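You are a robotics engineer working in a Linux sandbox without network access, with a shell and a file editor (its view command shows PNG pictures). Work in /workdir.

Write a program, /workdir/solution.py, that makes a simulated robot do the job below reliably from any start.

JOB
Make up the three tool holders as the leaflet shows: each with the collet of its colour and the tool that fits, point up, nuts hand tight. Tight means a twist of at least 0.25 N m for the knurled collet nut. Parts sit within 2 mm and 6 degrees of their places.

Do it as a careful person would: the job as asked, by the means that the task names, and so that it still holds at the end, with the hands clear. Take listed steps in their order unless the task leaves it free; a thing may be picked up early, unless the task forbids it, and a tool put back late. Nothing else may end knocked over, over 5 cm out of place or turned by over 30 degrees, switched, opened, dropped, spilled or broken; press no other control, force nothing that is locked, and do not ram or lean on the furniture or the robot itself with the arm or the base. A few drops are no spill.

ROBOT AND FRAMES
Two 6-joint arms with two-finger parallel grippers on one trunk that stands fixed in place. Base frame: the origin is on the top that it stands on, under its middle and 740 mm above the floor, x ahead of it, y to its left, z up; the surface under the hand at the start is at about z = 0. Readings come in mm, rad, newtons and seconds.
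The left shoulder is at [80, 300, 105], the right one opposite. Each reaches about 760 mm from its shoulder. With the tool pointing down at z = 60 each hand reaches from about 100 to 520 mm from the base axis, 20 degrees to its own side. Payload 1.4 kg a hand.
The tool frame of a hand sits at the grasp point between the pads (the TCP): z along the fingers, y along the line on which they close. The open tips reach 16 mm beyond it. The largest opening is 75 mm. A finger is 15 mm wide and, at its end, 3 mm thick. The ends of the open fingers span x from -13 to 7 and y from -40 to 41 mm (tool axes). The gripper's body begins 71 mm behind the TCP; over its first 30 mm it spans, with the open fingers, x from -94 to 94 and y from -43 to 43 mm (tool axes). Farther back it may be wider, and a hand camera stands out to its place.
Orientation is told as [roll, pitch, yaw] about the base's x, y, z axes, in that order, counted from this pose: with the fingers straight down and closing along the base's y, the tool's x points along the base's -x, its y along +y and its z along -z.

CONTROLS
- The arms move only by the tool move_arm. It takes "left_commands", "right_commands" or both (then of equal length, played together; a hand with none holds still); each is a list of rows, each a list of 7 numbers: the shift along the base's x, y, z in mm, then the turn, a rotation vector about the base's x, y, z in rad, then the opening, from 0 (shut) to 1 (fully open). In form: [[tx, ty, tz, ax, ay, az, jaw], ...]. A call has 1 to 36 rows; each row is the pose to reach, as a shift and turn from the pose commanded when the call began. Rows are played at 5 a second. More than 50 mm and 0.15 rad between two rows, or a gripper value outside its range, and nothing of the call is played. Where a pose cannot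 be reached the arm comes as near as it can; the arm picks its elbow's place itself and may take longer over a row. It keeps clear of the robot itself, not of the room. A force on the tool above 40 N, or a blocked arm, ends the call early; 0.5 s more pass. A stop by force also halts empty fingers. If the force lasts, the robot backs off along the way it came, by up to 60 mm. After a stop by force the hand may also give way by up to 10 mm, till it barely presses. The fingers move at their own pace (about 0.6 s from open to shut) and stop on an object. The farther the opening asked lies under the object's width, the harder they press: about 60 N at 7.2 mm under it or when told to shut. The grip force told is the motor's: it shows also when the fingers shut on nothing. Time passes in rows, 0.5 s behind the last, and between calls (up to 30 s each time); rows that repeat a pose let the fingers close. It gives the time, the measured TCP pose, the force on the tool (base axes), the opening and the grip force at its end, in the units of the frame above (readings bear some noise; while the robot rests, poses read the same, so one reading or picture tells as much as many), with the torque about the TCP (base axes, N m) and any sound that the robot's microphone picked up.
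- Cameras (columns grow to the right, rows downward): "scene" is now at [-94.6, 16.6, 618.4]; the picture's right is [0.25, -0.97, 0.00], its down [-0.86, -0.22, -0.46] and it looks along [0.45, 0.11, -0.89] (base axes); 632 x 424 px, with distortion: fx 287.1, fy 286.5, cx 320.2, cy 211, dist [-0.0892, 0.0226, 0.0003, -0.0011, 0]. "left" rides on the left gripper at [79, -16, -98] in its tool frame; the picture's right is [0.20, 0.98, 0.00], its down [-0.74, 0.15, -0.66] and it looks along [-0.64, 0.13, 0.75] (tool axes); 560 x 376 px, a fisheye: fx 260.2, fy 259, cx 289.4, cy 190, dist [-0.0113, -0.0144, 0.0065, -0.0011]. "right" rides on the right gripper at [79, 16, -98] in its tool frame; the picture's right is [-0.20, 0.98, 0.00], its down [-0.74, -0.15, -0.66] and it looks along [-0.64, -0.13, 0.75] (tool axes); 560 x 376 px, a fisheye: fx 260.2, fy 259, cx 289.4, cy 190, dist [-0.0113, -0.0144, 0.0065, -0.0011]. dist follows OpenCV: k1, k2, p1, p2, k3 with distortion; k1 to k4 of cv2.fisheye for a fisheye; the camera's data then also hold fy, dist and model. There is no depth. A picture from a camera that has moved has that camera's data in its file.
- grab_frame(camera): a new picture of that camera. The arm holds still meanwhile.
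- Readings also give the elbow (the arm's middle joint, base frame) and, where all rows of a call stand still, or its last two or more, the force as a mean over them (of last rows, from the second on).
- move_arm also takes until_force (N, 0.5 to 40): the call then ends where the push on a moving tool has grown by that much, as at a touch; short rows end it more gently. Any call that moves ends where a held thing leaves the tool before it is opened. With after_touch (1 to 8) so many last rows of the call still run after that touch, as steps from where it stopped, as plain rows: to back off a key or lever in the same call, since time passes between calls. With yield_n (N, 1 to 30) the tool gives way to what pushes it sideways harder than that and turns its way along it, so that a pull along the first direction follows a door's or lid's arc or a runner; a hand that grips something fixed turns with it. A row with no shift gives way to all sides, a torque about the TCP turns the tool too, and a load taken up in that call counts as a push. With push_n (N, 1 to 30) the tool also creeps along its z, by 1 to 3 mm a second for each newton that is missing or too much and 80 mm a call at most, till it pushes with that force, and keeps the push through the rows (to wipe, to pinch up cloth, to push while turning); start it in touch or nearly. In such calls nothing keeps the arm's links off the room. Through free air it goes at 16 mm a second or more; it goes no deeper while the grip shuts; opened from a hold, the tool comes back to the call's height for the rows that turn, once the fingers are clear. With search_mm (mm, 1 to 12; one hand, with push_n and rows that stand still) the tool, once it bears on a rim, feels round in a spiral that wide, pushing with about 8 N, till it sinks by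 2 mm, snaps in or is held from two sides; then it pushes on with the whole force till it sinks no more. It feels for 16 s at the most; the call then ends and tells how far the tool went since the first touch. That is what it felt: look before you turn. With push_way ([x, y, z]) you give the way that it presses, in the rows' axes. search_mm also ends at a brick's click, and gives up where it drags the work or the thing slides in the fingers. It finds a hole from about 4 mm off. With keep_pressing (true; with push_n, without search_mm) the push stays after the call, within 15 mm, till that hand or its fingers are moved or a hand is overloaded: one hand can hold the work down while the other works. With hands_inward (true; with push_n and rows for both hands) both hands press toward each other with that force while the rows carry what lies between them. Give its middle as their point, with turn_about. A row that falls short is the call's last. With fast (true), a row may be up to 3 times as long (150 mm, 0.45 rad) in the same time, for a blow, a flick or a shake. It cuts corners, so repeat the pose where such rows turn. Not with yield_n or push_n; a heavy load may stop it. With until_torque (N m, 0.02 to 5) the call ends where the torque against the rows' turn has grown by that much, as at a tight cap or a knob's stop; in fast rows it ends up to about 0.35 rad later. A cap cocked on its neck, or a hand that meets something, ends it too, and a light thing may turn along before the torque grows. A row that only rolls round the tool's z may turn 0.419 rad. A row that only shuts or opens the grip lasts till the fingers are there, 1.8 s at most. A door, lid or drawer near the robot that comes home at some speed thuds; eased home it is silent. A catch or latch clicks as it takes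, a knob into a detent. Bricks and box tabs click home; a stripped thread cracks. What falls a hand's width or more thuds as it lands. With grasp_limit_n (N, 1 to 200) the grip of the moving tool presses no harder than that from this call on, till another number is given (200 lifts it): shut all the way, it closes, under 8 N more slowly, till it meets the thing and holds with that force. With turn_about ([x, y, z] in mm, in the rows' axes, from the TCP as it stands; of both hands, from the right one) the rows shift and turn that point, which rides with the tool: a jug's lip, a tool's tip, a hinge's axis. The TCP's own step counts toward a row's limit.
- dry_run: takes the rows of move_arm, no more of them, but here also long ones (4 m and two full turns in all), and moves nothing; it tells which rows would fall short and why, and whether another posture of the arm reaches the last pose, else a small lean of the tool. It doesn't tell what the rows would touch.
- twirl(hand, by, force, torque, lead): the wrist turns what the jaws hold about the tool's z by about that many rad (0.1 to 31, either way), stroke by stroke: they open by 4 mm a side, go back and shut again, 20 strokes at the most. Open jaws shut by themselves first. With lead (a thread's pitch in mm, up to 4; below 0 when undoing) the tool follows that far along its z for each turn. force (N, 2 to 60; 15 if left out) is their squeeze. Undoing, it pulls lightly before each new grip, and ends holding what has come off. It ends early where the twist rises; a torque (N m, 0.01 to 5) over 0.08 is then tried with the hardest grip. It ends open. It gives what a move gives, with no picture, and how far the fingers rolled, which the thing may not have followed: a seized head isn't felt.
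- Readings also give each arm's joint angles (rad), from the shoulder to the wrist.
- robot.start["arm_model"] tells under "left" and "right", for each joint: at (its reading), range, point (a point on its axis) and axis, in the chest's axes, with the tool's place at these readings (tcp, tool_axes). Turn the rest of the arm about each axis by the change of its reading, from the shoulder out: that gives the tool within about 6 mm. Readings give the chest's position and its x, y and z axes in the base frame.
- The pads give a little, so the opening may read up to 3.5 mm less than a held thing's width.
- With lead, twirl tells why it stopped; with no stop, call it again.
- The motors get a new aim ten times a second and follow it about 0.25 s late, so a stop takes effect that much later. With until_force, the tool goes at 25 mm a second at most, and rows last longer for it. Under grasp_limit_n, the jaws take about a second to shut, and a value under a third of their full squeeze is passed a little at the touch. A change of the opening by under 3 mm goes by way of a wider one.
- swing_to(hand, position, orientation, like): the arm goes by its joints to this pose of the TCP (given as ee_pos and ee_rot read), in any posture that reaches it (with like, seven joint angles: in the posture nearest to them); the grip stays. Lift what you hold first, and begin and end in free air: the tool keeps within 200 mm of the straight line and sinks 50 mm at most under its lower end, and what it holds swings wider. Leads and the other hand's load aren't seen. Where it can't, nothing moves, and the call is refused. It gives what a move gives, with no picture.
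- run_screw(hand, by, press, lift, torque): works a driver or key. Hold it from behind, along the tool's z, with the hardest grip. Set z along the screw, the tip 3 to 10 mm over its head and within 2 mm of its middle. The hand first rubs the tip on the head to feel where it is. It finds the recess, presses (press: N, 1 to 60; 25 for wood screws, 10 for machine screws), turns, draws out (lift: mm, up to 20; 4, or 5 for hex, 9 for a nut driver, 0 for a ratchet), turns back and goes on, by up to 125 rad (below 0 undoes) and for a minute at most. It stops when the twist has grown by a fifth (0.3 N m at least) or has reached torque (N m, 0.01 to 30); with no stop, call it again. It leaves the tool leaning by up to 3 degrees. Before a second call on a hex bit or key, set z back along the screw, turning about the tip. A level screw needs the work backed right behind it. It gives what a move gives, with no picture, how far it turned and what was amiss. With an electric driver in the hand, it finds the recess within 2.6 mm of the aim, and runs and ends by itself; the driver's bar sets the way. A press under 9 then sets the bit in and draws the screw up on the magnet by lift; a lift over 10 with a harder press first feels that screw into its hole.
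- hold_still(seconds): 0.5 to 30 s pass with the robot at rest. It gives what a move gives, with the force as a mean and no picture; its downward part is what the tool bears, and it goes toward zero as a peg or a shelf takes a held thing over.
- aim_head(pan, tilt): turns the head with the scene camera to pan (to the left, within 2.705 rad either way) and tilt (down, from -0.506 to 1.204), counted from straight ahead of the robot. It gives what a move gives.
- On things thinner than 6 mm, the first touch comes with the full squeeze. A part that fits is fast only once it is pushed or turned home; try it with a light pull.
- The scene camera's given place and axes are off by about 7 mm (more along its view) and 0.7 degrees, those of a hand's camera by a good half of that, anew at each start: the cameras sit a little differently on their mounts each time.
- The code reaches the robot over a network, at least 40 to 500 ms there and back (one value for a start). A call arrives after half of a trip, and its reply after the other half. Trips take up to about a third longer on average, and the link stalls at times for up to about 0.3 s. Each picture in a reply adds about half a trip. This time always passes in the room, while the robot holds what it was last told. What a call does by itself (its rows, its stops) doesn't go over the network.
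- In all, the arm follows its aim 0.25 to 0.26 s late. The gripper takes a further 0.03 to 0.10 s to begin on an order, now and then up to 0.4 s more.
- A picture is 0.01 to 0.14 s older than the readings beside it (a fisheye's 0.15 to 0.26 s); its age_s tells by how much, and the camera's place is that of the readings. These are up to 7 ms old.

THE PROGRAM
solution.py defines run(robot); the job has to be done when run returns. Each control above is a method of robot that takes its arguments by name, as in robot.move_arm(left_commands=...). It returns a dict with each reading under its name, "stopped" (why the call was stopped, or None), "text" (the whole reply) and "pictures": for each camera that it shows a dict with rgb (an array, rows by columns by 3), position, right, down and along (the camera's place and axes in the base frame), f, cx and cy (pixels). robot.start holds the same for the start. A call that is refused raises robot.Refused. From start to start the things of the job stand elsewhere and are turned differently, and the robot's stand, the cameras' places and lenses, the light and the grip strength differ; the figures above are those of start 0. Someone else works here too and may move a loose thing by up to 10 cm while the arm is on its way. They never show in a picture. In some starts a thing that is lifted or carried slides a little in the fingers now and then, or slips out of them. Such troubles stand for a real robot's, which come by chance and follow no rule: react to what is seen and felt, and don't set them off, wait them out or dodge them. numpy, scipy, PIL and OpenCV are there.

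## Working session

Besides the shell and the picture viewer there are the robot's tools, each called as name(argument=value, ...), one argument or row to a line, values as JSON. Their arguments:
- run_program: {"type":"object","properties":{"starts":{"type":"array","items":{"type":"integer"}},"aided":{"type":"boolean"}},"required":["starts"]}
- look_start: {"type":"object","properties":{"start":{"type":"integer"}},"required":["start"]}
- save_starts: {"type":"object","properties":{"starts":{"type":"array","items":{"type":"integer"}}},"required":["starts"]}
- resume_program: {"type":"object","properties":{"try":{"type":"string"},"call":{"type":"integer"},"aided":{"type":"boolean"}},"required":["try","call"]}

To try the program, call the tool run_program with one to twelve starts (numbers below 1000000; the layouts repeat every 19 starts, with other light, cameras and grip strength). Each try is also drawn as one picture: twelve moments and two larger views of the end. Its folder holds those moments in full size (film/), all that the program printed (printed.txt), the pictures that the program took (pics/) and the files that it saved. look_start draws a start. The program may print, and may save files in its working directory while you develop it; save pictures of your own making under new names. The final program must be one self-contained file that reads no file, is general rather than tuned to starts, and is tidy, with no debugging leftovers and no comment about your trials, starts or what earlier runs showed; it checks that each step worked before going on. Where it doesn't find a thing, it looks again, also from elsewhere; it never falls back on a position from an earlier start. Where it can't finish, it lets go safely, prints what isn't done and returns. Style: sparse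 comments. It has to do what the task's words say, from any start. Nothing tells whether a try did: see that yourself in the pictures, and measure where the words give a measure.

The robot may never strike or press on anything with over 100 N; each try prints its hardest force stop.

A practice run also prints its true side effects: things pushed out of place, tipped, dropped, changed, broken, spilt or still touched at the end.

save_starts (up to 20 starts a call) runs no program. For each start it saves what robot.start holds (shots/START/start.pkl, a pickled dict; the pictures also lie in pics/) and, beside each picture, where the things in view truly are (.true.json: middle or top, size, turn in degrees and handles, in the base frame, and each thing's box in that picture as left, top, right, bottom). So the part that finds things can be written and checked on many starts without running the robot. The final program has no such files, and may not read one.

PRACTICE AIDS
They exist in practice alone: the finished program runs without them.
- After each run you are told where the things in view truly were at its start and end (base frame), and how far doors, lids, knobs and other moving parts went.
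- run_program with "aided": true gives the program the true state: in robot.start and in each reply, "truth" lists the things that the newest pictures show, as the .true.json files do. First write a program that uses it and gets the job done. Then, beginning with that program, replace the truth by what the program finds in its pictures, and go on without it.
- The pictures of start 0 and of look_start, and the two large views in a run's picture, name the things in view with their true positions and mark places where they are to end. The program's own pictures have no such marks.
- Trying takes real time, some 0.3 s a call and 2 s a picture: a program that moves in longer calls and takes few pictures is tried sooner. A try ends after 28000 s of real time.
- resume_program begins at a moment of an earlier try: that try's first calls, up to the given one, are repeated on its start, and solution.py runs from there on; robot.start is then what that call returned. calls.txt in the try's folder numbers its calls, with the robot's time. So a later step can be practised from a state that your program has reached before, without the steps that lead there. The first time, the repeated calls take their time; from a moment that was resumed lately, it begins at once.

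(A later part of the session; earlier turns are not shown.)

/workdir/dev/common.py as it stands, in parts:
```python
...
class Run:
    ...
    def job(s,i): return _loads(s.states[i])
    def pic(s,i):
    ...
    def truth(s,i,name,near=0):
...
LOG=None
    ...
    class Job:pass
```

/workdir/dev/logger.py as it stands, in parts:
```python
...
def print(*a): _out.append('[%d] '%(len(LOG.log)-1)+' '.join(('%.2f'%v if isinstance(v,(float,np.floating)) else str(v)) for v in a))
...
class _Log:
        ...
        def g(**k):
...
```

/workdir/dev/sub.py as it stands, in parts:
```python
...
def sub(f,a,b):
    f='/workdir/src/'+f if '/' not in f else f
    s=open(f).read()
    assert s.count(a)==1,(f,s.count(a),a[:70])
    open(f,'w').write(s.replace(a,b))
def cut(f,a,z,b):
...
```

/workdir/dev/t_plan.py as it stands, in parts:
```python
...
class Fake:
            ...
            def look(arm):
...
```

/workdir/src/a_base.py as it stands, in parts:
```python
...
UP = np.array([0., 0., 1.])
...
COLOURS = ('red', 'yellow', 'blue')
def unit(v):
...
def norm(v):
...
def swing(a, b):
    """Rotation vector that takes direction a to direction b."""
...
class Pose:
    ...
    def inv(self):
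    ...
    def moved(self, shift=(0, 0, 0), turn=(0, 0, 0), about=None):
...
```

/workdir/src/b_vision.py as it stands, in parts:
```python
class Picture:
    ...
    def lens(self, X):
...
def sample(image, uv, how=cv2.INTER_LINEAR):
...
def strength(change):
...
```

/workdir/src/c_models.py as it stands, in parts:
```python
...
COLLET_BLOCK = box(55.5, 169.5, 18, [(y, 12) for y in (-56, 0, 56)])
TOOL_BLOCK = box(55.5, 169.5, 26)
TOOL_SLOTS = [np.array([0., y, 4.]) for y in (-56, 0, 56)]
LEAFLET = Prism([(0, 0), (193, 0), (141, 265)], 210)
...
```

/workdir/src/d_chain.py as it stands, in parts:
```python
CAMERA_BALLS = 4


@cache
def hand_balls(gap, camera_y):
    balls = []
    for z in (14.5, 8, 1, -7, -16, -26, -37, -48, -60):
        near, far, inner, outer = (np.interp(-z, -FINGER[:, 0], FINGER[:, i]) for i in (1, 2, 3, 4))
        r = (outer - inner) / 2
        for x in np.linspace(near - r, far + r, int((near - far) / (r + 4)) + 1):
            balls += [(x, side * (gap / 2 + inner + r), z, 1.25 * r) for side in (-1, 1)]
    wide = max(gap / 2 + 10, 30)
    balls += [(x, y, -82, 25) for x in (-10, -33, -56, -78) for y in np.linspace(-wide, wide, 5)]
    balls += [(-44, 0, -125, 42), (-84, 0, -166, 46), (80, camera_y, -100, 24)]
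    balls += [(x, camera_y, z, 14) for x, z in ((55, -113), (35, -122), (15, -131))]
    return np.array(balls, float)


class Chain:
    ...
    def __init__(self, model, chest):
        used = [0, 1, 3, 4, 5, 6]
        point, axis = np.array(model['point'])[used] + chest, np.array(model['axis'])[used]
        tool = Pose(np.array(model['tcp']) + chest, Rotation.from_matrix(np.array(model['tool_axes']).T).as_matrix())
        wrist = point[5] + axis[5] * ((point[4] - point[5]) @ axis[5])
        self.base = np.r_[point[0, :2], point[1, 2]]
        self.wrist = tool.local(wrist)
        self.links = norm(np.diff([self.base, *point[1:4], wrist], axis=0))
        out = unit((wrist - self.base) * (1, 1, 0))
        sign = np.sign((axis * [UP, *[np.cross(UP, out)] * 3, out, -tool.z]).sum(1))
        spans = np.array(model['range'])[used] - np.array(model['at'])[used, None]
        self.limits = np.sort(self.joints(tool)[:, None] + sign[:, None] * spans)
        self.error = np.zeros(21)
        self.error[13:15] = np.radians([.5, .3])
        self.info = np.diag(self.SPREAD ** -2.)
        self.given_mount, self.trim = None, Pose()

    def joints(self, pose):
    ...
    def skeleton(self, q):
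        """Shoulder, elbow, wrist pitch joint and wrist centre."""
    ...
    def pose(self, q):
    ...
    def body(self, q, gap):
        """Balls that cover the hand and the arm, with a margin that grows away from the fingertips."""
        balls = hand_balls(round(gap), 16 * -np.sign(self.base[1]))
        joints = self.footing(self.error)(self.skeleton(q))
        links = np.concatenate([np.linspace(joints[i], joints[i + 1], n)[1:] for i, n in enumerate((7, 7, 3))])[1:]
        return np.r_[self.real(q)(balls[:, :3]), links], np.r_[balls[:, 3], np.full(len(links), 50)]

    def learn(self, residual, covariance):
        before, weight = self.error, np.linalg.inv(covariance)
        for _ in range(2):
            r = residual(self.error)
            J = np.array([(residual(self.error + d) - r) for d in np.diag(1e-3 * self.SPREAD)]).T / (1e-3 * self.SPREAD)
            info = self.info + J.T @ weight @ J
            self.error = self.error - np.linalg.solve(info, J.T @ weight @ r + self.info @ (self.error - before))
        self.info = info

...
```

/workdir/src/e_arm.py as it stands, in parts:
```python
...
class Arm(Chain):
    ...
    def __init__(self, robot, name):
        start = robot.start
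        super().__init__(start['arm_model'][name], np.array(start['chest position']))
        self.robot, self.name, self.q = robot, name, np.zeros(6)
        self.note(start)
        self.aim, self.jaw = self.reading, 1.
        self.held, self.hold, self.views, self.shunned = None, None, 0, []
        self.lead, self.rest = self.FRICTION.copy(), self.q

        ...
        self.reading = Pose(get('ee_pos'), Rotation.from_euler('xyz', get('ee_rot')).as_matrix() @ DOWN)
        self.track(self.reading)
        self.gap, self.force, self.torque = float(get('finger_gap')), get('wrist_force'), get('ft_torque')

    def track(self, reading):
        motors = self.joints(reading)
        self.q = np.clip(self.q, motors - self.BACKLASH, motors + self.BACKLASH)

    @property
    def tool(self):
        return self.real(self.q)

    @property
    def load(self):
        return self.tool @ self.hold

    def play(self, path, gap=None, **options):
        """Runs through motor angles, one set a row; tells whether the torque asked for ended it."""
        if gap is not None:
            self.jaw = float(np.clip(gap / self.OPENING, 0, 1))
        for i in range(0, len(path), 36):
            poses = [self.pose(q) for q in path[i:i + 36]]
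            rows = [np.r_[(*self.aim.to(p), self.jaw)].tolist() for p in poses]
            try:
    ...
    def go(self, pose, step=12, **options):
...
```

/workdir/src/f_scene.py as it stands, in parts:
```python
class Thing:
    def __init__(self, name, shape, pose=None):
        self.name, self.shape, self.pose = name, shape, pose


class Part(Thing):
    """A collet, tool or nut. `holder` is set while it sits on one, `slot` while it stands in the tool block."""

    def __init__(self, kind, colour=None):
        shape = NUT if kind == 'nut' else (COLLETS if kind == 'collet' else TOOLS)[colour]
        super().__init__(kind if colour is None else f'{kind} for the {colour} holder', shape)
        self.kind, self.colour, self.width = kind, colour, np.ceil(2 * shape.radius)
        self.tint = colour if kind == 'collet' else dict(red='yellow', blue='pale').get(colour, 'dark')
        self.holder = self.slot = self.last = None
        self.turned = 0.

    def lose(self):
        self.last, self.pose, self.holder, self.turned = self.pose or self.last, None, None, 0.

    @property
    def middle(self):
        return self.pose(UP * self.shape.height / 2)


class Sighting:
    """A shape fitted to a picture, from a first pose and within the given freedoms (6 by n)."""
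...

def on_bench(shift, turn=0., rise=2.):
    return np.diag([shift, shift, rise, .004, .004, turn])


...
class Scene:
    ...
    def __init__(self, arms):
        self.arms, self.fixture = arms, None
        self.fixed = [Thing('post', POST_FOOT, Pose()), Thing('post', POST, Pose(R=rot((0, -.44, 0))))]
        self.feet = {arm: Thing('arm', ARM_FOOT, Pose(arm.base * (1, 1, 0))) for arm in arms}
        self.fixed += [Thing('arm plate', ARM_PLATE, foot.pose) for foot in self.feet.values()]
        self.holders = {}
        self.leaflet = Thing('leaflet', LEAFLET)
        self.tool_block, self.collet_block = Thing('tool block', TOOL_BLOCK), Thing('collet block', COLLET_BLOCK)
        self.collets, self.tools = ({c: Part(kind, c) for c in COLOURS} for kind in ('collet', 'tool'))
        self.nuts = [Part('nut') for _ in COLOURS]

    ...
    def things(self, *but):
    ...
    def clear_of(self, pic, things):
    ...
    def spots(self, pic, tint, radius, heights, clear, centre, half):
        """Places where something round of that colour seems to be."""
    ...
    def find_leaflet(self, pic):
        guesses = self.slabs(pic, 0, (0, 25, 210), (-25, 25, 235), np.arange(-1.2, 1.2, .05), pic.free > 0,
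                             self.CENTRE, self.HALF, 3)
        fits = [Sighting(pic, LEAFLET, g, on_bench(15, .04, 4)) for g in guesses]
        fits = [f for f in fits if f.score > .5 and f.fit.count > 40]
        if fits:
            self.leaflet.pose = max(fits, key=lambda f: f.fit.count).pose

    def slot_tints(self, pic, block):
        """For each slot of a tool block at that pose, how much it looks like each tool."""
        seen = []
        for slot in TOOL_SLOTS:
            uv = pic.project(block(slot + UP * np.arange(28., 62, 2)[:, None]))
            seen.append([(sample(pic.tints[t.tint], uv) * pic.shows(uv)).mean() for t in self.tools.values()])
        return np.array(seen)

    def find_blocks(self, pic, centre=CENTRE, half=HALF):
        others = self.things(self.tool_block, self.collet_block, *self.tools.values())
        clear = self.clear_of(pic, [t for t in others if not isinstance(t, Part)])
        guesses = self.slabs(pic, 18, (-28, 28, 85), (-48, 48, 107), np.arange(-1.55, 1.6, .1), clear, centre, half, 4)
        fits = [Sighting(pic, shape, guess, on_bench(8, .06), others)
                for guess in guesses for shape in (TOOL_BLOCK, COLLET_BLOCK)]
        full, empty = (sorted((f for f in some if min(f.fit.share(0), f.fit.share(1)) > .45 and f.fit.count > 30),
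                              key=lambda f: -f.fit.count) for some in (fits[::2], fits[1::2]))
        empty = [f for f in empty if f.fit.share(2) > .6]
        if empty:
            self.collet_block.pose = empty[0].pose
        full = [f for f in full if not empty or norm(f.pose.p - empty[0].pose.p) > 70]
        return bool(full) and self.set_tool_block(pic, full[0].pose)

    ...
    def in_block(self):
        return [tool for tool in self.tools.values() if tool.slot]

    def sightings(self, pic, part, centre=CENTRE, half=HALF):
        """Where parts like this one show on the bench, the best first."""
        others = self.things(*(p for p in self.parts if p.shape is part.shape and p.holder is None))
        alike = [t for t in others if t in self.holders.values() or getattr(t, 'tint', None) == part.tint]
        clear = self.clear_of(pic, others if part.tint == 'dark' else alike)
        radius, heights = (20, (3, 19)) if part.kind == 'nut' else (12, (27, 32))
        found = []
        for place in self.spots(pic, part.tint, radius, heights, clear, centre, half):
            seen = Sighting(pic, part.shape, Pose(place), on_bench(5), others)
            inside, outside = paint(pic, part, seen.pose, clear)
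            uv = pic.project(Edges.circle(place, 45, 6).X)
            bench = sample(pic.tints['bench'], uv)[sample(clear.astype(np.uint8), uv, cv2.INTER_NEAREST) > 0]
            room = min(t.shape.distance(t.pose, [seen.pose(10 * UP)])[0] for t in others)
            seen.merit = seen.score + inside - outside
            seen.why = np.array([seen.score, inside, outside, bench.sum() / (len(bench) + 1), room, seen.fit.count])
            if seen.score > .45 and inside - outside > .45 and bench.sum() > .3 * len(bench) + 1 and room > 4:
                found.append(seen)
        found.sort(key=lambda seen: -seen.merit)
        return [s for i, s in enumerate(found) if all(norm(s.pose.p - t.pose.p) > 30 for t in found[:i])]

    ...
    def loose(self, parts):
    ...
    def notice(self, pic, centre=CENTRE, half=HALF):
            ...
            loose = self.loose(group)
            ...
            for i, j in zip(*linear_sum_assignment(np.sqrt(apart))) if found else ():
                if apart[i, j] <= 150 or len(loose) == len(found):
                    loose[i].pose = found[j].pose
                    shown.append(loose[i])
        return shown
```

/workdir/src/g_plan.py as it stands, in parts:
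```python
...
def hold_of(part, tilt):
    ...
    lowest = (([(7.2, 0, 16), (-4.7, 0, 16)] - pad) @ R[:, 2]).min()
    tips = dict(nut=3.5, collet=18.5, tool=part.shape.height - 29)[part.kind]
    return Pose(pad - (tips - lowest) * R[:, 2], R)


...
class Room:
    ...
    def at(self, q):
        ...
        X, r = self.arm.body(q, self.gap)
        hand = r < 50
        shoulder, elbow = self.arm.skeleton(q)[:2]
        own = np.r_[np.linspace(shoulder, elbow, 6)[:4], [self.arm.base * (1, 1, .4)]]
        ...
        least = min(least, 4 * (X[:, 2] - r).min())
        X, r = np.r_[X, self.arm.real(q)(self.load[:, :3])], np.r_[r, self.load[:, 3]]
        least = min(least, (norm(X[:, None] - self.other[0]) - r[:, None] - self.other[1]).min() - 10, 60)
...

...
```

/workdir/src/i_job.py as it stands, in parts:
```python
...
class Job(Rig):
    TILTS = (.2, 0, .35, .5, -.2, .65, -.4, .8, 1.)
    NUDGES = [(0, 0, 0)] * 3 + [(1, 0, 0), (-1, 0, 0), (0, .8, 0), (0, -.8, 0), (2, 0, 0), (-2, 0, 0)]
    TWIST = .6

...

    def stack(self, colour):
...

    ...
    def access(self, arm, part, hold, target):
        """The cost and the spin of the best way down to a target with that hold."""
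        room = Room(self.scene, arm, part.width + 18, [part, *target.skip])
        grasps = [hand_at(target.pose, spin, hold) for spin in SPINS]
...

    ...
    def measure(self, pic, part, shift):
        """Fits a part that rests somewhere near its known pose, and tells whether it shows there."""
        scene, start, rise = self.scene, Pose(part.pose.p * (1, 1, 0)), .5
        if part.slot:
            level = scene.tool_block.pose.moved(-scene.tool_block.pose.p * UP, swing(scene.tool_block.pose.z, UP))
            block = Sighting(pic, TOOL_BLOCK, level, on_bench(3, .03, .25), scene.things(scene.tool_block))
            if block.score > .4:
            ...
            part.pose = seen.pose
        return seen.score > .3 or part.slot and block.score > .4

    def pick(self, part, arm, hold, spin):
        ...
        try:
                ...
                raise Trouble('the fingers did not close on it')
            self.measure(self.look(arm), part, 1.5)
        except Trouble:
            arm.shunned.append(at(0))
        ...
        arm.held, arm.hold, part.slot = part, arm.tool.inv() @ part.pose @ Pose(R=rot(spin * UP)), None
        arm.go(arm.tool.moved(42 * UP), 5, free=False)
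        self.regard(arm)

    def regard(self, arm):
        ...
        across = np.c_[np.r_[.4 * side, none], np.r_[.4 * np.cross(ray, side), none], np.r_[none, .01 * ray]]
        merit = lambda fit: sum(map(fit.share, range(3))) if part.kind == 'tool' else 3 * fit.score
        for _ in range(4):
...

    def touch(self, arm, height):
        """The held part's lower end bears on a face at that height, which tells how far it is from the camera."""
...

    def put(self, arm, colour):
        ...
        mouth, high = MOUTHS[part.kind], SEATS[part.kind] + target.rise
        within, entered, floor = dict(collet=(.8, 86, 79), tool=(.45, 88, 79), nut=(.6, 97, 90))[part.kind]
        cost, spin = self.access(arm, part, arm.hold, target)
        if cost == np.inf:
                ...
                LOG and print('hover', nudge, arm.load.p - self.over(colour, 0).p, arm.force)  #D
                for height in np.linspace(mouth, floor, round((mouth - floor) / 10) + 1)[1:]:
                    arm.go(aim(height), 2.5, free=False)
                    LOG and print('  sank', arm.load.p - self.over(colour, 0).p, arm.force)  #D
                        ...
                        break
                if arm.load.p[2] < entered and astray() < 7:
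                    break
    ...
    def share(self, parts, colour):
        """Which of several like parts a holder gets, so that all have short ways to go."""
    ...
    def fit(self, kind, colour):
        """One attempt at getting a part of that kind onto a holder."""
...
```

```bash
cd /workdir; cat dev/t10.py dev/t11.py dev/t_plan.py dev/t_scene.py; cat dev/t7.py
```

```text
exec(open('/workdir/dev/common.py').read())
def tname(p):return 'nut' if p.kind=='nut' else p.colour+'-r' if p.kind=='collet' else dict(red='thin',yellow='drill',blue='thick')[p.colour]
def episodes(*runs):
  E=[]
  for d in sorted(sum((glob.glob(f'runs/{a}*') for a in runs),[])):
    R=Run.__new__(Run);R.L=pickle.load(open(d+'/log.pkl','rb'));R.extra,R.states=pickle.load(open(d+'/extra.pkl','rb'))
    prev=None;cur=None
    for i,(n,k,o) in enumerate(R.L):
        if n!='grab_frame' or k['camera']=='scene' or i not in R.states:continue
        J=R.job(i);a=J.arms[HANDS.index(k['camera'])]
        if not a.held or a.held.kind!='tool':cur=None;continue
        if cur is None:cur=dict(name=d[5:],colour=a.held.colour,hold=(a.hold.p,a.hold.R),shots=[]);E.append(cur)
        t=R.truth(i,tname(a.held));rel=J.scene.fixture(np.array(t['centre'])-J.F)-a.tool(Pose(*cur['hold'])(UP*a.held.shape.height/2)) if t else np.zeros(3)
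        cur['shots'].append((i,o['pictures'][k['camera']],(a.tool.p,a.tool.R),(a.mount().p,a.mount().R),a.gap,-rel[2],[h.pose.p for h in J.scene.holders.values()]))
    for e in E:e['shots']=e['shots'][:7]
  return E
if __name__=='__main__':
    pickle.dump(episodes('011','016','017'),open('/tmp/ep.pkl','wb'))
exec(open('/workdir/dev/common.py').read())
E=pickle.load(open('/tmp/ep.pkl','rb'))
for e in E:
    e['pics']=[]
    for i,data,tool,mount,gap,true,H in e['shots'][:4]:
        pic=Picture(data);pic.pose=Pose(*mount);del pic.rgb;e['pics'].append((i,pic,true))
    del e['shots']
def pattern(pic,shape,pose,lo=37,hi=6,cap=9,row=0,w=.75,eps=.003,blur=13,step=1,pw=.5,lg=1):
    eye=pose.local(pic.pose.p);front=unit(eye*(1,1,0));side=np.cross(UP,front)
    a=np.linspace(-w,w,9)[:,None,None];z=np.arange(max(shape.height-lo,-5),shape.height+hi,.5)[:,None]
    X=shape.radius*(np.sin(a)*side+np.cos(a)*front)+z*UP
    t=np.log(sample(pic.tone,pic.project(pose(X))))
    t=t if lg else np.exp(t)/8
    g=(strength(t[:,2*step:]-t[:,:-2*step])+eps)**pw
    g=g-cv2.blur(g,(blur,1));g=g-row*g.mean(0)
    return unit(g.ravel())
S=np.arange(-8,20,.5)
def test(**k):
  M=[]
  for e in E:
    shape=TOOLS[e['colour']];hold=Pose(*e['hold']);ref=None
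    for i,pic,true in e['pics']:
        if ref is None:ref=pattern(pic,shape,hold,**k);continue
        true=0 if true<3 else 2 if true<5 else true
        sc=np.array([ref@pattern(pic,shape,hold.moved(-s*hold.z),**k) for s in S])
        near=np.abs(S-true)<1.3
        M.append((sc[near].max()-sc[np.abs(S-true)>2].max(),true))
  M=np.array(M);print(k,np.sort(M[:,0])[:8],np.median(M[:,0]).round(2),M[M[:,1]>0,0].min().round(2))
for k in ({},dict(w=1.1),dict(w=1.3),dict(w=1.1,blur=25),dict(w=1.1,pw=1),dict(w=1.1,pw=.3),dict(w=1.1,lg=0),dict(w=1.1,row=.4),dict(w=1.1,row=.4,blur=25),dict(w=1.2,row=.6,blur=41),dict(w=1.2,row=.6,blur=41,lg=0)):test(**k)
exec(open('/workdir/dev/common.py').read())
import time
class Fake:
    def __init__(s,st):s.start=st
def setup(s):
    d=pickle.load(open(f'shots/{s}/start.pkl','rb'));T=json.load(open(f'shots/{s}/pics/000_scene.true.json'))['things']
    J=Job(Fake(d));S=J.scene;g=lambda n:[t for t in T if n in t['name']]
    P=lambda t,a=0:Pose(np.array(t['centre'])*(1,1,0),rot(UP*np.radians(t['yaw']+90)*a))
    S.fixture=Pose(P(g('magn')[0]).p-(360,460,0));poses=holder_poses(S.fixture)
    S.holders={c:Thing(c,HOLDER,p) for c,p in zip(COLOURS,poses)};S.fixed+=[Thing('plate',PLATE,S.fixture)]+[Thing('lug',LUG,p@Pose((34,0,0))) for p in poses]
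    S.leaflet.pose=P(g('leaflet')[0],1)@Pose((-96,0,0));S.tool_block.pose=P(g('tool block')[0],1);S.collet_block.pose=P(g('collet block')[0],1)
    for c,n in zip(COLOURS,('thin','drill','thick')):S.collets[c].pose=P(g(c+'-r')[0]);S.tools[c].pose=P(g(n)[0]).moved(4*UP) if g(n) else None
    for t in S.tools.values():
        if t.pose is None:t.pose=Pose([p for p in S.tool_block.pose(TOOL_SLOTS) if all(u.pose is None or norm(u.pose.p-p)>9 for u in S.tools.values())][0])
    for n,t in zip(S.nuts,g('nut')):n.pose=P(t)
    for a in J.arms:a.given_mount=Pose((79,-16*np.sign(a.base[1]),-98))
    return J
if __name__=='__main__':
  for s in map(int,sys.argv[1:]) if sys.argv[1:] else range(19):
    t0=time.time();J=setup(s);S=J.scene;o=[]
    def drive(arm,q,gap=None):
        path=Room(S,arm,max(gap or 0,arm.gap)).route(arm.q,q,25 if arm.views else 45);n=len(arm.paced(path,35));arm.q=q;arm.aim=arm.pose(q);arm.gap=gap or arm.gap
        if n>42:o.append(f'<long {n}>')
    J.drive=drive
    def at(arm,pose):arm.q=arm.solve(pose);arm.aim=arm.pose(arm.q)
    try:
        for arm in J.arms:
            def look(arm):
                arm.views+=1
                if len(sys.argv)==2:print(arm.q)
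                class P:anchored=False
                return P
            J.look=look;J.calibrate(arm)
            arm.rest=stance(arm,1.5*np.sign(arm.base[1]),230,230,.55);J.park(arm)
        for kind,c in product(SEATS,COLOURS):
            parts=S.loose(dict(collet=[S.collets[c]],tool=[S.tools[c]],nut=S.nuts)[kind])
            part=J.share(parts,c)
            def pick(part,arm,hold,spin):
                g=hand_at(part.pose.moved(40*UP),spin,hold);J.travel(arm,arm.solve(g),part.width+18)
                o.append(f'{arm.name[0]}{np.arctan2(-hold.z[0],-hold.z[2]):.2f}:{J.access(arm,part,hold,Target(part.pose))[0]:.1f}'.replace('0.','.'));arm.held,arm.hold,arm.gap=part,hold,part.width
            def down(arm,t):
                co,sp=J.access(arm,arm.held,arm.hold,t);J.travel(arm,arm.solve(hand_at(t.pose.moved(t.rise*UP),sp,arm.hold)));arm.held.pose=t.pose;arm.held=None
                if not t.skip:o.append('>%d,%d>'%tuple(t.pose.p[:2]))
                if co>.5:o.append('(%.1f)'%co)
            J.pick,J.set_down=pick,down
            for k in range(3):
                if not any(a.held for a in J.arms):J.fetch(part,J.seat(kind,c))
            down([a for a in J.arms if a.held][0],J.seat(kind,c))
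            part.pose,part.holder=J.over(c,SEATS[kind]),c
            if kind=='nut':a,h,f,l=J.strokes(part);o.append(f'[{a.name[0]}{angle(h.z,-UP):.2f} {f-l:.1f}]'.replace('0.','.'))
    except Trouble as e:o.append('TROUBLE '+str(e))
    print(s,*o,round(time.time()-t0))
exec(open('/workdir/dev/common.py').read())
import time
class Fake:
    def __init__(s,st):s.start=st
W=[]
for s in map(int,sys.argv[1:]) if sys.argv[1:] else sorted(map(int,os.listdir('shots'))):
    t0=time.time();d=pickle.load(open(f'shots/{s}/start.pkl','rb'));pic=Picture(d['pictures']['scene'])
    T=json.load(open(f'shots/{s}/pics/000_scene.true.json'))['things']
    arms=[Arm(Fake(d),h) for h in HANDS];S=Scene(arms);S.hide_arms(pic,arms)
    mg=[t for t in T if 'magn' in t['name']][0]['centre'];F=np.array([mg[0]-360,mg[1]-460,0])
    if not S.find_fixture(pic):print(s,'NO FIXTURE');continue
    S.register(pic,np.diag([3,3,10,.008,.008,.008])**2)
    G=Pose(F)@S.fixture.inv();S.find_leaflet(pic);S.find_blocks(pic);o=[f'{s} fix',(S.fixture.p-F)[:2].round(0),''.join(c[0] for c in S.holders)]
    for th,loc in((S.leaflet,(96,0,0)),(S.tool_block,(0,0,0)),(S.collet_block,(0,0,0)),(S.tools['red'],(0,0,0))):
        t=[t for t in T if t['name']==(th.name if 'red' not in th.name else 'thin end mill')]
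        o.append('-' if th.pose is None else int(norm((G(th.pose(loc))-t[0]['centre'])[:2])) if t else '?')
    for p in [*S.collets.values(),S.nuts[0]]:
        tt=[np.array(t['centre']) for t in T if ((p.colour or 'x')+'-r' in t['name'] or (p.kind=='nut' and 'nut' in t['name']))];got=set()
        for f in S.sightings(pic,p):
            e=[norm((G(f.pose.p)-t)[:2]) for t in tt]+[999]
            if min(e)<20:got.add(np.argmin(e));W.append(np.r_[f.why,min(e)])
            else:o.append(f'FALSE {p.tint} {G(f.pose.p).round()} {f.why}')
        o+=[f'miss {p.tint} {t[:2]}'+('' if pic.shows(pic.project(G.local(t))) else ' (hidden)') for i,t in enumerate(tt) if i not in got]
    print(*o,round(time.time()-t0,1))
print(np.percentile(W,[0,5,50,95,100],axis=0))
exec(open('/workdir/dev/common.py').read())
from scipy.optimize import differential_evolution,minimize
R=Run('015_start0')
class F:start=R.L[0][2]
J=Job(F);a=J.arms[1];D=pickle.load(open('/tmp/self2.pkl','rb'))
print(R.extra[5][2][:600])
D=[(D[i][0],(D[i][1]+D[i+1][1])/2) for i in range(len(D)) if D[i][2]]
gap=np.array([d[0] for d in D]);Q=np.array([d[1] for d in D]);P=[a.pose(q) for q in Q];PR=np.array([p.R for p in P]);PP=np.array([p.p for p in P])-a.base*(1,1,0)
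SK=np.array([a.skeleton(q) for q in Q])-a.base*(1,1,0)
# where is the shoulder in the tool frame at the boundary
L=np.einsum('nij,ni->nj',PR,SK[:,0]-PP)
pickle.dump((L,gap,Q),open('/tmp/L.pkl','wb'))
im=np.full((900,1800,3),255,np.uint8)
for l,g,q in zip(L,gap,Q):
    c=cv2.applyColorMap(np.uint8([[np.clip((-l[2]+10)*2.3,0,255)]]),cv2.COLORMAP_JET)[0,0].tolist()
    cv2.circle(im,(int(450+900*(g==28)+3*l[1]),int(600-3*l[0])),5,c,-1 if abs(q[0])<.7 else 1)
for o in (450,1350):
    for k in range(-150,201,50):cv2.line(im,(o+3*k,0),(o+3*k,900),(200,200,200));cv2.line(im,(0,600-3*k),(1800,600-3*k),(200,200,200) if k else (0,0,0))
cv2.imwrite('v/m.png',im)
def balls(g):
    B=hand_balls(int(g),16).copy();b=B[-26:-6]
    b[:]=[(x,y,-80,18) for x in (-11,-35,-60,-84) for y in np.linspace(-1,1,5)*max(g/2+6,25)]
    return B
BB={g:balls(g) for g in (28,60)};rr=BB[28][:,3]
W=np.array([p(BB[g][:,:3]) for p,g in zip(P,gap)])-a.base*(1,1,0)
def seg(X,a,b):
    t=np.clip((X-a)@(b-a)/((b-a)@(b-a)),0,1);return norm(X-a-t[:,None]*(b-a))
D2=np.array([seg(w,s[0],s[1]) for w,s in zip(W,SK)]);D1=norm(W-SK[:,:1])
def parts(p):
    d3=norm(np.maximum(np.abs(W)-(p[2],p[3],p[4]),0))-p[5]
    d4=norm(W[...,:2])-p[6]+np.maximum(W[...,2]-105,0)
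    return np.array([D1-p[0],D2-p[1],d3,d4])-rr
rooms=lambda p:parts(p).min((0,2))
f=lambda p:np.abs(rooms(p)).sum()
p=differential_evolution(f,[(30,60),(10,50),(0,50),(0,110),(0,70),(0,60),(20,70)],seed=0,maxiter=45,popsize=7,polish=False).x;print(p,f(p))
r=rooms(p);print(np.percentile(r,[0,2,10,25,50,75,90,98,100]));PP_=parts(p)
which=PP_.min(2).argmin(0)
for w in range(4):
    if (which==w).any():print(w,(which==w).sum(),np.percentile(r[which==w],[0,2,10,25,50,75,90,98,100]))
for i in np.argsort(-r)[:14]:
    w,b=np.unravel_index(PP_[:,i].argmin(),PP_[:,i].shape);print(r[i].round(),Q[i],w,b-len(rr),W[i,b].round())
```

```bash
cd /workdir; ls runs | tail -30; grep -E "TROUBLE|PLAN|END" runs/017_start5/log.txt | cut -c1-170 | head -60; du -sh runs; df -h /workdir | tail -1
```

```text
004_start1
004_start8
005_start8
006_start8
007_start8
008_start8
009_start8
010_start8
011_start0
011_start13
011_start8
011_start9
012_start13
013_start9
014_start0
015_start0
016_start6
016_start9
017_start10
017_start12
017_start15
017_start19
017_start2
017_start20
017_start25
017_start28
017_start3
017_start4
017_start5
017_start7
[21] PLAN collet for the red holder 0.04 right 0.20 1.05 [436.21 -95.26  -0.01] None
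[45] PLAN collet for the yellow holder 0.25 left 0.35 -0.84 [ 98.   134.56   0.06] None
[80] PLAN collet for the blue holder 0.75 left 0.65 0.42 [338.35 308.89   0.09] None
[82] TROUBLE collet blue it stands elsewhere
[83] PLAN collet for the blue holder 1.19 left 0.65 0.00 [338.63 309.98  -0.89] None
[96] TROUBLE collet blue it slipped out of the fingers
[97] PLAN collet for the blue holder 1.30 left 0.65 -0.21 [338.41 305.32   0.14] None
[123] PLAN tool for the red holder 0.27 left 0.35 -0.42 [276.76 248.44   3.17] None
[125] TROUBLE tool red it is not where it was
[153] PLAN tool for the red holder 3.72 right 1.00 1.05 [ 640.42 -240.15    3.86] None
[155] TROUBLE tool red it stands elsewhere
[156] TROUBLE tool red it is out of reach
[157] TROUBLE tool red it is out of reach
[158] TROUBLE tool red it is out of reach
[159] TROUBLE tool red it is out of reach
[160] TROUBLE tool red it is out of reach
[161] TROUBLE tool red it is out of reach
[162] PLAN tool for the yellow holder 3.07 right 0.65 0.84 [ 498.12 -207.57    3.07] None
[164] TROUBLE tool yellow it is not where it was
[165] PLAN tool for the yellow holder 0.08 right 0.35 0.00 [ 279.15 -325.2     3.7 ] None
[203] PLAN tool for the blue holder 0.08 right 0.35 -0.42 [ 303.75 -376.18    4.08] None
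[244] PLAN nut 0.30 right 0.35 1.05 [185.21 -55.48   0.12] None
[366] PLAN nut 0.34 right 0.35 -0.21 [ 513.09 -359.24    0.  ] None
[473] END {'red': 'its tool: it is out of reach'}
3.4G	runs
/dev/vda        252G  5.2G   76G   7% /
```

```bash
cd /workdir; cat > /tmp/a.py <<'E'
exec(open('/workdir/dev/common.py').read())
R=Run('017_start5');last=None
for i,(n,k,o) in enumerate(R.L):
    if n=='grab_frame' and i in R.states and i<170:
        J=R.job(i);p=J.scene.tool_block.pose;t=R.truth(i,'tool block')
        s=(None if p is None else tuple((p.p[:2]/5).round()*5),t and t['centre'])
        if s!=last:print(i,k['camera'],s,J.scene.collet_block.pose and J.scene.collet_block.pose.p.round())
        last=s
E
python3 /tmp/a.py | sed 's/np.float64//g'
```

```text
3 left (((305.0), (-380.0)), [303.0, -380.0, 13.0]) [287. 194.   1.]
7 left (((305.0), (-385.0)), [303.0, -380.0, 13.0]) [285. 194.   1.]
9 left (((300.0), (-385.0)), [303.0, -380.0, 13.0]) [285. 194.   1.]
12 right (((300.0), (-375.0)), [303.0, -380.0, 13.0]) [287. 193.   1.]
16 right (((305.0), (-375.0)), [303.0, -380.0, 13.0]) [286. 189.   1.]
18 right (((300.0), (-375.0)), [303.0, -380.0, 13.0]) [286. 189.   1.]
82 left (((220.0), (250.0)), [303.0, -380.0, 13.0]) [285. 195.  -0.]
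153 right (((590.0), (-220.0)), [303.0, -380.0, 13.0]) [291. 197.   0.]
155 right (((555.0), (-215.0)), [303.0, -380.0, 13.0]) [291. 197.   0.]
165 scene (((305.0), (-375.0)), [303.0, -380.0, 13.0]) [287. 195.   0.]
167 right (((300.0), (-375.0)), [303.0, -380.0, 13.0]) [287. 195.   0.]
```

```bash
cd /workdir; cp -r src /tmp/src_017; cat > /tmp/e.py <<'E'
import sys;sys.path.insert(0,'/workdir/dev')
from sub import *
sub('d_chain.py','''CAMERA_BALLS = 4


@cache''','''@cache''')
sub('d_chain.py','''    wide = max(gap / 2 + 10, 30)
    balls += [(x, y, -82, 25) for x in (-10, -33, -56, -78) for y in np.linspace(-wide, wide, 5)]
''','''    wide = max(gap / 2 + 6, 25)
    balls += [(x, y, -80, 18) for x in (-11, -35, -60, -84) for y in np.linspace(-wide, wide, 5)]
''')
sub('d_chain.py','''        self.given_mount, self.trim = None, Pose()
''','''        self.given_mount, self.trim, self.side = None, Pose(), np.sign(self.base[1])
''')
sub('d_chain.py','''        """Balls that cover the hand and the arm, with a margin that grows away from the fingertips."""
        balls = hand_balls(round(gap), 16 * -np.sign(self.base[1]))
''','''        """Centres and radii of balls that cover the hand and the arm."""
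        balls = hand_balls(round(gap), -16 * self.side)
''')
sub('d_chain.py','''    def learn(self''','''    def leeway(self, q, gap):
        """How far the hand stays from where the robot would refuse to come nearer to itself."""
        balls = hand_balls(round(gap), -16 * self.side)
        X = self.pose(q)(balls[:, :3])
        shoulder, elbow = self.skeleton(q)[:2]
        upper = np.clip((X - shoulder) @ unit(elbow - shoulder), 0, self.links[1])[:, None] * unit(elbow - shoulder)
        foot = np.abs(X) - np.abs(self.base) * (1, 1, 0)
        apart = [norm(X - shoulder) - 49, norm(X - shoulder - upper) - 32,
                 norm(np.maximum(np.abs(foot) - (0, 0, self.base[2] - 20), 0)) - 49,
                 norm(np.maximum(np.abs(foot) - (30, 88, 55), 0)) - 12]
        return (apart - balls[:, 3]).min()

    def learn(self''')
cut('g_plan.py','''        hand = r < 50
''','''        X, r = np.r_[X''','''        r = r + np.clip(.7 * (r - 6), 0, np.where(r < 20, 9, 5))
        least = min(self.arm.leeway(q, self.gap), 4 * (X[:, 2] - r).min())
''')
import re
for f in ('h_rig.py',):
    s=open('/workdir/src/'+f).read().replace('np.sign(arm.base[1])','arm.side');open('/workdir/src/'+f,'w').write(s)
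s=open('/workdir/src/i_job.py').read().replace('part.width + 18','part.width + 16');open('/workdir/src/i_job.py','w').write(s)
E
python3 /tmp/e.py; cat > /tmp/a.py <<'E'
exec(open('/workdir/dev/common.py').read())
R=Run('015_start0')
class F:start=R.L[0][2]
J=Job(F);a=J.arms[1];D=pickle.load(open('/tmp/self2.pkl','rb'))
D=[(D[i][0],(D[i][1]+D[i+1][1])/2) for i in range(len(D)) if D[i][2]]
print(np.percentile([a.leeway(q,g) for g,q in D],[0,2,10,25,50,75,90,98,100]))
E
python3 /tmp/a.py; python3 dev/t_plan.py 0 1 2 3 4 5 6 7 8 > /tmp/o1 & python3 dev/t_plan.py 9 10 11 12 13 14 15 16 17 18 > /tmp/o2; wait; cat /tmp/o1 /tmp/o2
```

```text
[-20.44 -15.36  -9.7   -6.78  -4.31  -1.91  -0.17   2.81   8.01]
0 l.20:.0 l.20:.0 l.20:.0 r.80:.2 l.50:.1 r.35:.0 l.20:.4 [l.00 2.8] l.35:.3 [l.20 2.8] r.35:.3 [l.20 2.7] 9
1 r.20:.0 r.35:.1 r.20:.2 r.35:.2 r.35:.1 r.35:.1 l.35:.3 [r.20 2.7] l.50:.2 [r.00 2.8] r.20:2.4 [r.00 2.8] 15
2 r.20:.0 r.50:.3 r.20:.2 r.35:.2 r.35:.0 r.35:.0 r.35:.3 [r.00 2.8] r.35:.3 [r.00 2.8] r.20:.4 (0.7) [r.00 2.8] 8
3 l.20:.0 l.50:1.5 r.20:.0 r.35:.2 r.35:.1 r.35:.0 l.35:.3 [l.20 2.7] l.50:.2 [r.00 2.8] r.35:.3 [r.00 2.8] 15
4 l.20:.0 l.50:.0 r.20:.0 r.35:.2 r.35:.0 r.35:.0 l.35:.3 [r.20 2.7] r.20:1.2 [r.00 2.8] r.35:.3 [r.00 2.8] 9
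5 r.20:.0 r.50:.0 l.80:.2 r.35:.3 r.35:.0 r.35:.0 l.35:.3 [l.20 2.5] r.35:.3 [r.00 2.8] r.35:.3 [r.00 2.8] 8
6 r.20:.0 r.35:.0 r.20:.1 r.35:.2 r.35:.0 r.35:.0 r.20:.3 [r.00 2.8] r-.20:2.4 >120,-100> r.35:.3 [r.00 2.8] r.35:.3 [r.00 2.8] 14
7 r.20:.2 r.20:.1 r.20:.0 r.35:.2 r.35:.1 r.35:.1 r.65:.2 [r.00 2.8] r.35:.3 [r.00 2.8] r.35:.5 [r.00 2.8] 7
8 l.20:.0 r.20:.0 r.65:.4 r.35:.3 l1.00:1.1 r.35:.1 l.35:.3 [l.20 2.7] r.35:.3 [r.00 2.8] r.35:.3 [r.00 2.8] 8
9 l-.20:.0 l.35:.0 r.20:.0 r.35:.3 l1.00:2.2 r.35:.4 l.35:.3 [l.20 2.8] r.35:.3 [r.00 2.8] r.35:.3 [r.00 2.8] 11
10 l.65:.0 l.50:.0 r.20:.0 r.35:.3 r.35:.4 r.35:.1 l.35:.3 [r.20 2.7] l.50:.2 [r.00 2.8] r.35:.3 [r.00 2.8] 8
11 r.20:.1 r.20:.0 l.80:.1 r.35:.3 r.35:.1 r.35:.1 r.35:.3 [r.20 2.7] r.35:.3 [r.00 2.8] r.35:.3 [r.00 2.8] 7
12 l.20:.1 l.20:.0 l.20:.0 l.80:.7 l.35:.0 l.35:.0 l.35:.3 [l.00 2.8] l-.40:.8 (0.6) [l.20 2.8] r.35:.3 [l.00 2.8] 15
13 r.20:.0 r.20:.0 r.20:.3 r.35:.2 r.35:.0 r.35:.0 l.35:.3 [r.00 2.8] l.65:.2 [r.00 2.8] r.35:1.8 [r.00 2.8] 15
14 l.35:.0 r.20:.0 r.20:.0 r.35:.2 r.35:.0 r.35:.0 l.35:.3 [r.20 2.8] r.35:.4 [r.00 2.8] r.35:.4 [r.00 2.8] 7
15 r.20:.1 l.50:.0 l.65:.0 r.35:.3 l1.00:1.0 r.35:.2 l.65:.7 [r.20 2.7] r.50:.2 [r.00 2.8] r.35:.3 [r.00 2.8] 9
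16 r.20:.1 r.20:.0 r.80:.0 r.35:.3 r.20:.3 (0.6) r.35:.1 r.35:.3 [r.20 2.8] r.35:.3 [r.00 2.8] r.35:.3 [r.00 2.8] 7
17 r.50:.7 l.50:.0 r.20:.1 r.35:.3 r.35:.1 r.35:.1 l.35:.3 [r.20 2.7] l.50:.2 [r.00 2.8] r.35:.3 [r.00 2.8] 8
18 l.20:.0 r.20:.0 r.20:.0 r.35:.3 r.35:.2 r.35:1.1 l.35:.3 [l.20 2.7] r.35:.3 [r.00 2.8] r.35:.3 [r.00 2.8] 8
```

```bash
cd /workdir; cat > /tmp/e.py <<'E'
import sys;sys.path.insert(0,'/workdir/dev')
from sub import *
sub('d_chain.py','''        foot = np.abs(X) - np.abs(self.base) * (1, 1, 0)
''','''        foot = np.abs(X - np.where(X[:, 1:2] * self.side > 0, (1, 1, 0), (1, -1, 0)) * self.base)
''')
sub('d_chain.py','''                 norm(np.maximum(np.abs(foot) - (0, 0, self.base[2] - 20), 0)) - 49,
                 norm(np.maximum(np.abs(foot) - (30, 88, 55), 0)) - 12]''','''                 norm(np.maximum(foot - (0, 0, 85), 0)) - 49, norm(np.maximum(foot - (30, 88, 55), 0)) - 12]''')
# flutes
sub('f_scene.py','''def on_bench(''','''class Flutes:
    """The look of a tool's upper end as it was gripped, which tells later how far the tool has slid."""

    SLIDES = np.arange(-2, 24, .5)

    def __init__(self, pic, tool):
        self.shape, self.pose, self.slid = tool.shape, pic.pose.inv() @ tool.pose, 0.
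        self.first = self.pattern(pic, 0)

    def pattern(self, pic, slid):
        front = unit(self.pose.inv().p * (1, 1, 0))
        a = np.linspace(-1.2, 1.2, 9)[:, None, None]
        z = np.arange(-37, 6, .5)[:, None] + self.shape.height - slid
        X = self.shape.radius * (np.sin(a) * np.cross(UP, front) + np.cos(a) * front) + z * UP
        tone = np.log(sample(pic.tone, pic.lens(self.pose(X))))
        marks = (strength(tone[:, 2:] - tone[:, :-2]) + .003) ** .4
        marks = marks - cv2.blur(marks, (25, 1))
        return unit((marks - .4 * marks.mean(0)).ravel())

    def slide(self, pic):
        """How far the tool has slid since it was last seen."""
        match = [self.first @ self.pattern(pic, slid) + .03 * (slid == self.slid) for slid in self.SLIDES]
        before, self.slid = self.slid, self.SLIDES[np.argmax(match)]
        LOG and print('flutes', self.slid, max(match), match[4])  #D
        return self.slid - before


def on_bench(''')
sub('e_arm.py','''        self.held, self.hold, self.views, self.shunned = None, None, 0, []
''','''        self.held = self.hold = self.flutes = None
        self.views, self.shunned = 0, []
''')
sub('i_job.py','''            self.measure(self.look(arm), part, 1.5)
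''','''            pic = self.look(arm)
            self.measure(pic, part, 1.5)
''')
sub('i_job.py','''        arm.go(arm.tool.moved(42 * UP), 5, free=False)
''','''        arm.flutes = Flutes(pic, part) if part.kind == 'tool' else None
        arm.go(arm.tool.moved(42 * UP), 5, free=False)
''')
cut('i_job.py','''        merit = lambda fit: sum(map(fit.share''','''    def touch(''','''        fitted = lambda guess: Sighting(pic, part.shape, guess, across, self.scene.things(part), pad)
        swung = lambda pose: [fitted(pose.moved(turn=by * side, about=pad)) for by in .05 * np.r_[-6:0, 1:7]]
        if arm.flutes:
            pic.free &= self.scene.clear_of(pic, [t for colour in COLOURS for t in self.stack(colour)])
            best, lower_end = fitted(pose.moved(-arm.flutes.slide(pic) * pose.z)), lambda seen: seen.fit.share(0, 2)
            if lower_end(best) < .35:
                best = max([best, *(seen for seen in swung(best.pose) if lower_end(seen) > .7)], key=lower_end)
        else:
            best = fitted(pose)
            for _ in range(4):
                slid = [fitted(best.pose.moved(-by * best.pose.z)) for by in range(-4, 25, 2) if by]
                better = [s for some, gain in ((slid, .08), (swung(best.pose), .12)) for s in some
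                          if s.score > best.score + gain]
                if not better:
                    break
                best = max(better, key=lambda seen: seen.score)
        LOG and print('regard', best.score, best.fit.share(0, 2), (pose.inv() @ best.pose).p, 'SLID' * bool(norm(pose.p - best.pose.p) > 1.8), LOG.off(part, best.pose))  #D
        part.pose, arm.hold = best.pose, arm.tool.inv() @ best.pose

''')
sub('i_job.py','''        within, entered, floor = dict(collet=(.8, 86, 79), tool=(.45, 88, 79), nut=(.6, 97, 90))[part.kind]
''','''        within, entered, floor = dict(collet=(.8, 90.5, 83.5), tool=(.45, 88, 79), nut=(.6, 97, 90))[part.kind]
''')
sub('g_plan.py','collet=18.5','collet=14')
sub('i_job.py','''                for height in np.linspace(mouth, floor, round((mouth - floor) / 10) + 1)[1:]:
''','''                slid = max(arm.flutes.slid, 0) if arm.flutes else 0
                for height in np.linspace(mouth, floor - slid, round((mouth - floor + slid) / 10) + 1)[1:]:
''')
sub('i_job.py','''                if arm.load.p[2] < entered and astray() < 7:''','''                if arm.load.p[2] < min(entered, 104 - slid) and astray() < 7:''')
sub('i_job.py','''    NUDGES = [(0, 0, 0)] * 3 + [(1, 0, 0), (-1, 0, 0), (0, .8, 0), (0, -.8, 0), (2, 0, 0), (-2, 0, 0)]
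''','''    NUDGES = [(sign * x, sign * y, 0) for x, y in ((0, 0), (.4, 0), (1.2, 0), (0, .8), (2.4, 0), (3.8, 0))
              for sign in (1, -1)]
''')
# scene
sub('f_scene.py','''        self.holder = self.slot = self.last = None
        self.turned = 0.
''','''        self.holder = self.slot = self.last = None
        self.turned = 0.
''')
sub('f_scene.py','''        self.name, self.shape, self.pose = name, shape, pose
''','''        self.name, self.shape, self.pose, self.merit = name, shape, pose, 0.
''')
cut('f_scene.py','''        fits = [Sighting(pic, LEAFLET''','''    def slot_tints''','''        leaflet = self.leaflet
        fits = [Sighting(pic, LEAFLET, g, on_bench(15, .04, 4)) for g in guesses + leaflet.guesses]
        fits = [f for f in fits if f.score > .5 and f.fit.count > max(40, .8 * leaflet.merit)]
        if fits:
            best = max(fits, key=lambda f: f.fit.count)
            leaflet.pose, leaflet.merit = best.pose, max(leaflet.merit, best.fit.count)

''')
sub('f_scene.py','''

class Part(Thing):''','''
    @property
    def guesses(self):
        """Where it was last seen, if at all, set level on the bench."""
        return [self.pose.moved(-self.pose.p * UP, swing(self.pose.z, UP))] if self.pose else []


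class Part(Thing):''')
sub('i_job.py','''            level = scene.tool_block.pose.moved(-scene.tool_block.pose.p * UP, swing(scene.tool_block.pose.z, UP))
''','''            level, = scene.tool_block.guesses
''')
cut('f_scene.py','''        fits = [Sighting(pic, shape, guess, on_bench(8, .06), others)''','''    @property
    def in_block''','''        known = self.tool_block.guesses + self.collet_block.guesses
        fits = [Sighting(pic, shape, guess, on_bench(8, .06), others)
                for guess in known + guesses for shape in (TOOL_BLOCK, COLLET_BLOCK) if self.in_reach(guess.p)]
        full, empty = (sorted((f for f in some if min(f.fit.share(0), f.fit.share(1)) > .45 and f.fit.count > 30),
                              key=lambda f: -f.fit.count) for some in (fits[::2], fits[1::2]))
        empty = [f for f in empty if f.fit.share(2) > .6]
        if empty:
            self.collet_block.pose = empty[0].pose
        full = [f for f in full if all(norm(f.pose.p - g.p) > 50 for g in self.collet_block.guesses)]
        return any(self.set_tool_block(pic, f.pose) for f in full)

    def set_tool_block(self, pic, pose):
        """Takes a new pose for the tool block, unless it is far from the old one and the tools don't show in it."""
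        before, seen = self.tool_block.pose, self.slot_tints(pic, pose)
        if before and pose.R[:, 0] @ before.R[:, 0] < 0:
            pose, seen = pose.moved(turn=UP * np.pi), seen[::-1]
        jump = norm(pose(TOOL_SLOTS) - before(TOOL_SLOTS)).max() if before else np.inf
        slots = [tool.slot for tool in self.tools.values()]
        if jump > 130 and None not in slots:
            slots = max(permutations(range(3)), key=lambda order: seen[order, range(3)] @ (2, 1, .2))
        elif jump > 130:
            return False
        if jump > 20 and any(seen[slot, i] < .3 for i, slot in enumerate(slots[:2]) if slot is not None):
            return False
        self.tool_block.pose = pose
        for tool, slot in zip(self.tools.values(), slots):
            if slot is not None:
                tool.slot, tool.pose = slot, Pose(pose(TOOL_SLOTS[slot]))
        return True

''')
sub('f_scene.py','''if tool.slot]''','''if tool.slot is not None]

    def in_reach(self, place):
        return min(norm(place - foot.pose.p) for foot in self.feet.values()) < 640''')
sub('i_job.py','''        if part.slot:
''','''        if part in scene.in_block:
''')
sub('i_job.py','''or part.slot and block''','''or part in scene.in_block and block''')
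sub('f_scene.py','''        for place in self.spots(pic, part.tint, radius, heights, clear, centre, half):
''','''        places = self.spots(pic, part.tint, radius, heights, clear, centre, half)
        places += [g.p for p in self.loose(self.parts) if p.shape is part.shape for g in p.guesses
                   if all(norm(g.p - place) > 5 for place in places)]
        for place in filter(self.in_reach, places):
''')
sub('f_scene.py','''            seen.merit = seen.score + inside - outside
''','''            seen.merit = seen.score + inside - outside - .3 * sum(norm(seen.pose.p - p) < 15 for p in self.ghosts)
''')
sub('f_scene.py','''                found.append(seen)
''','''                found += [seen] * int(seen.merit > .9)
''')
sub('f_scene.py','''        self.holders = {}
''','''        self.holders, self.ghosts = {}, []
''')
sub('f_scene.py','''                if apart[i, j] <= 150 or len(loose) == len(found):
                    loose[i].pose = found[j].pose
''','''                if apart[i, j] <= 150 or found[j].merit > loose[i].merit:
                    loose[i].pose, loose[i].merit = found[j].pose, found[j].merit
''')
E
python3 /tmp/e.py; python3 dev/t_scene.py 2>&1 | tail -8; grep -n "slot" src/i_job.py
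```

```text
16 fix [27. -3.] ryb 9 - 1 - 2.3
17 fix [-5. -8.] ryb 0 - 0 - 3.1
18 fix [-3.  0.] ryb 1 - 0 - 2.2
[[  0.61   0.61   0.     0.61  12.6   16.41   0.04]
 [  0.66   0.75   0.     0.8   38.34  25.32   0.23]
 [  0.78   0.84   0.     0.97  69.06  34.27   0.91]
 [  0.89   0.94   0.     0.98 127.82  49.59   2.35]
 [  0.91   0.96   0.01   0.98 177.32  54.81   3.55]]
127:        arm.held, arm.hold, part.slot = part, arm.tool.inv() @ part.pose @ Pose(R=rot(spin * UP)), None
```

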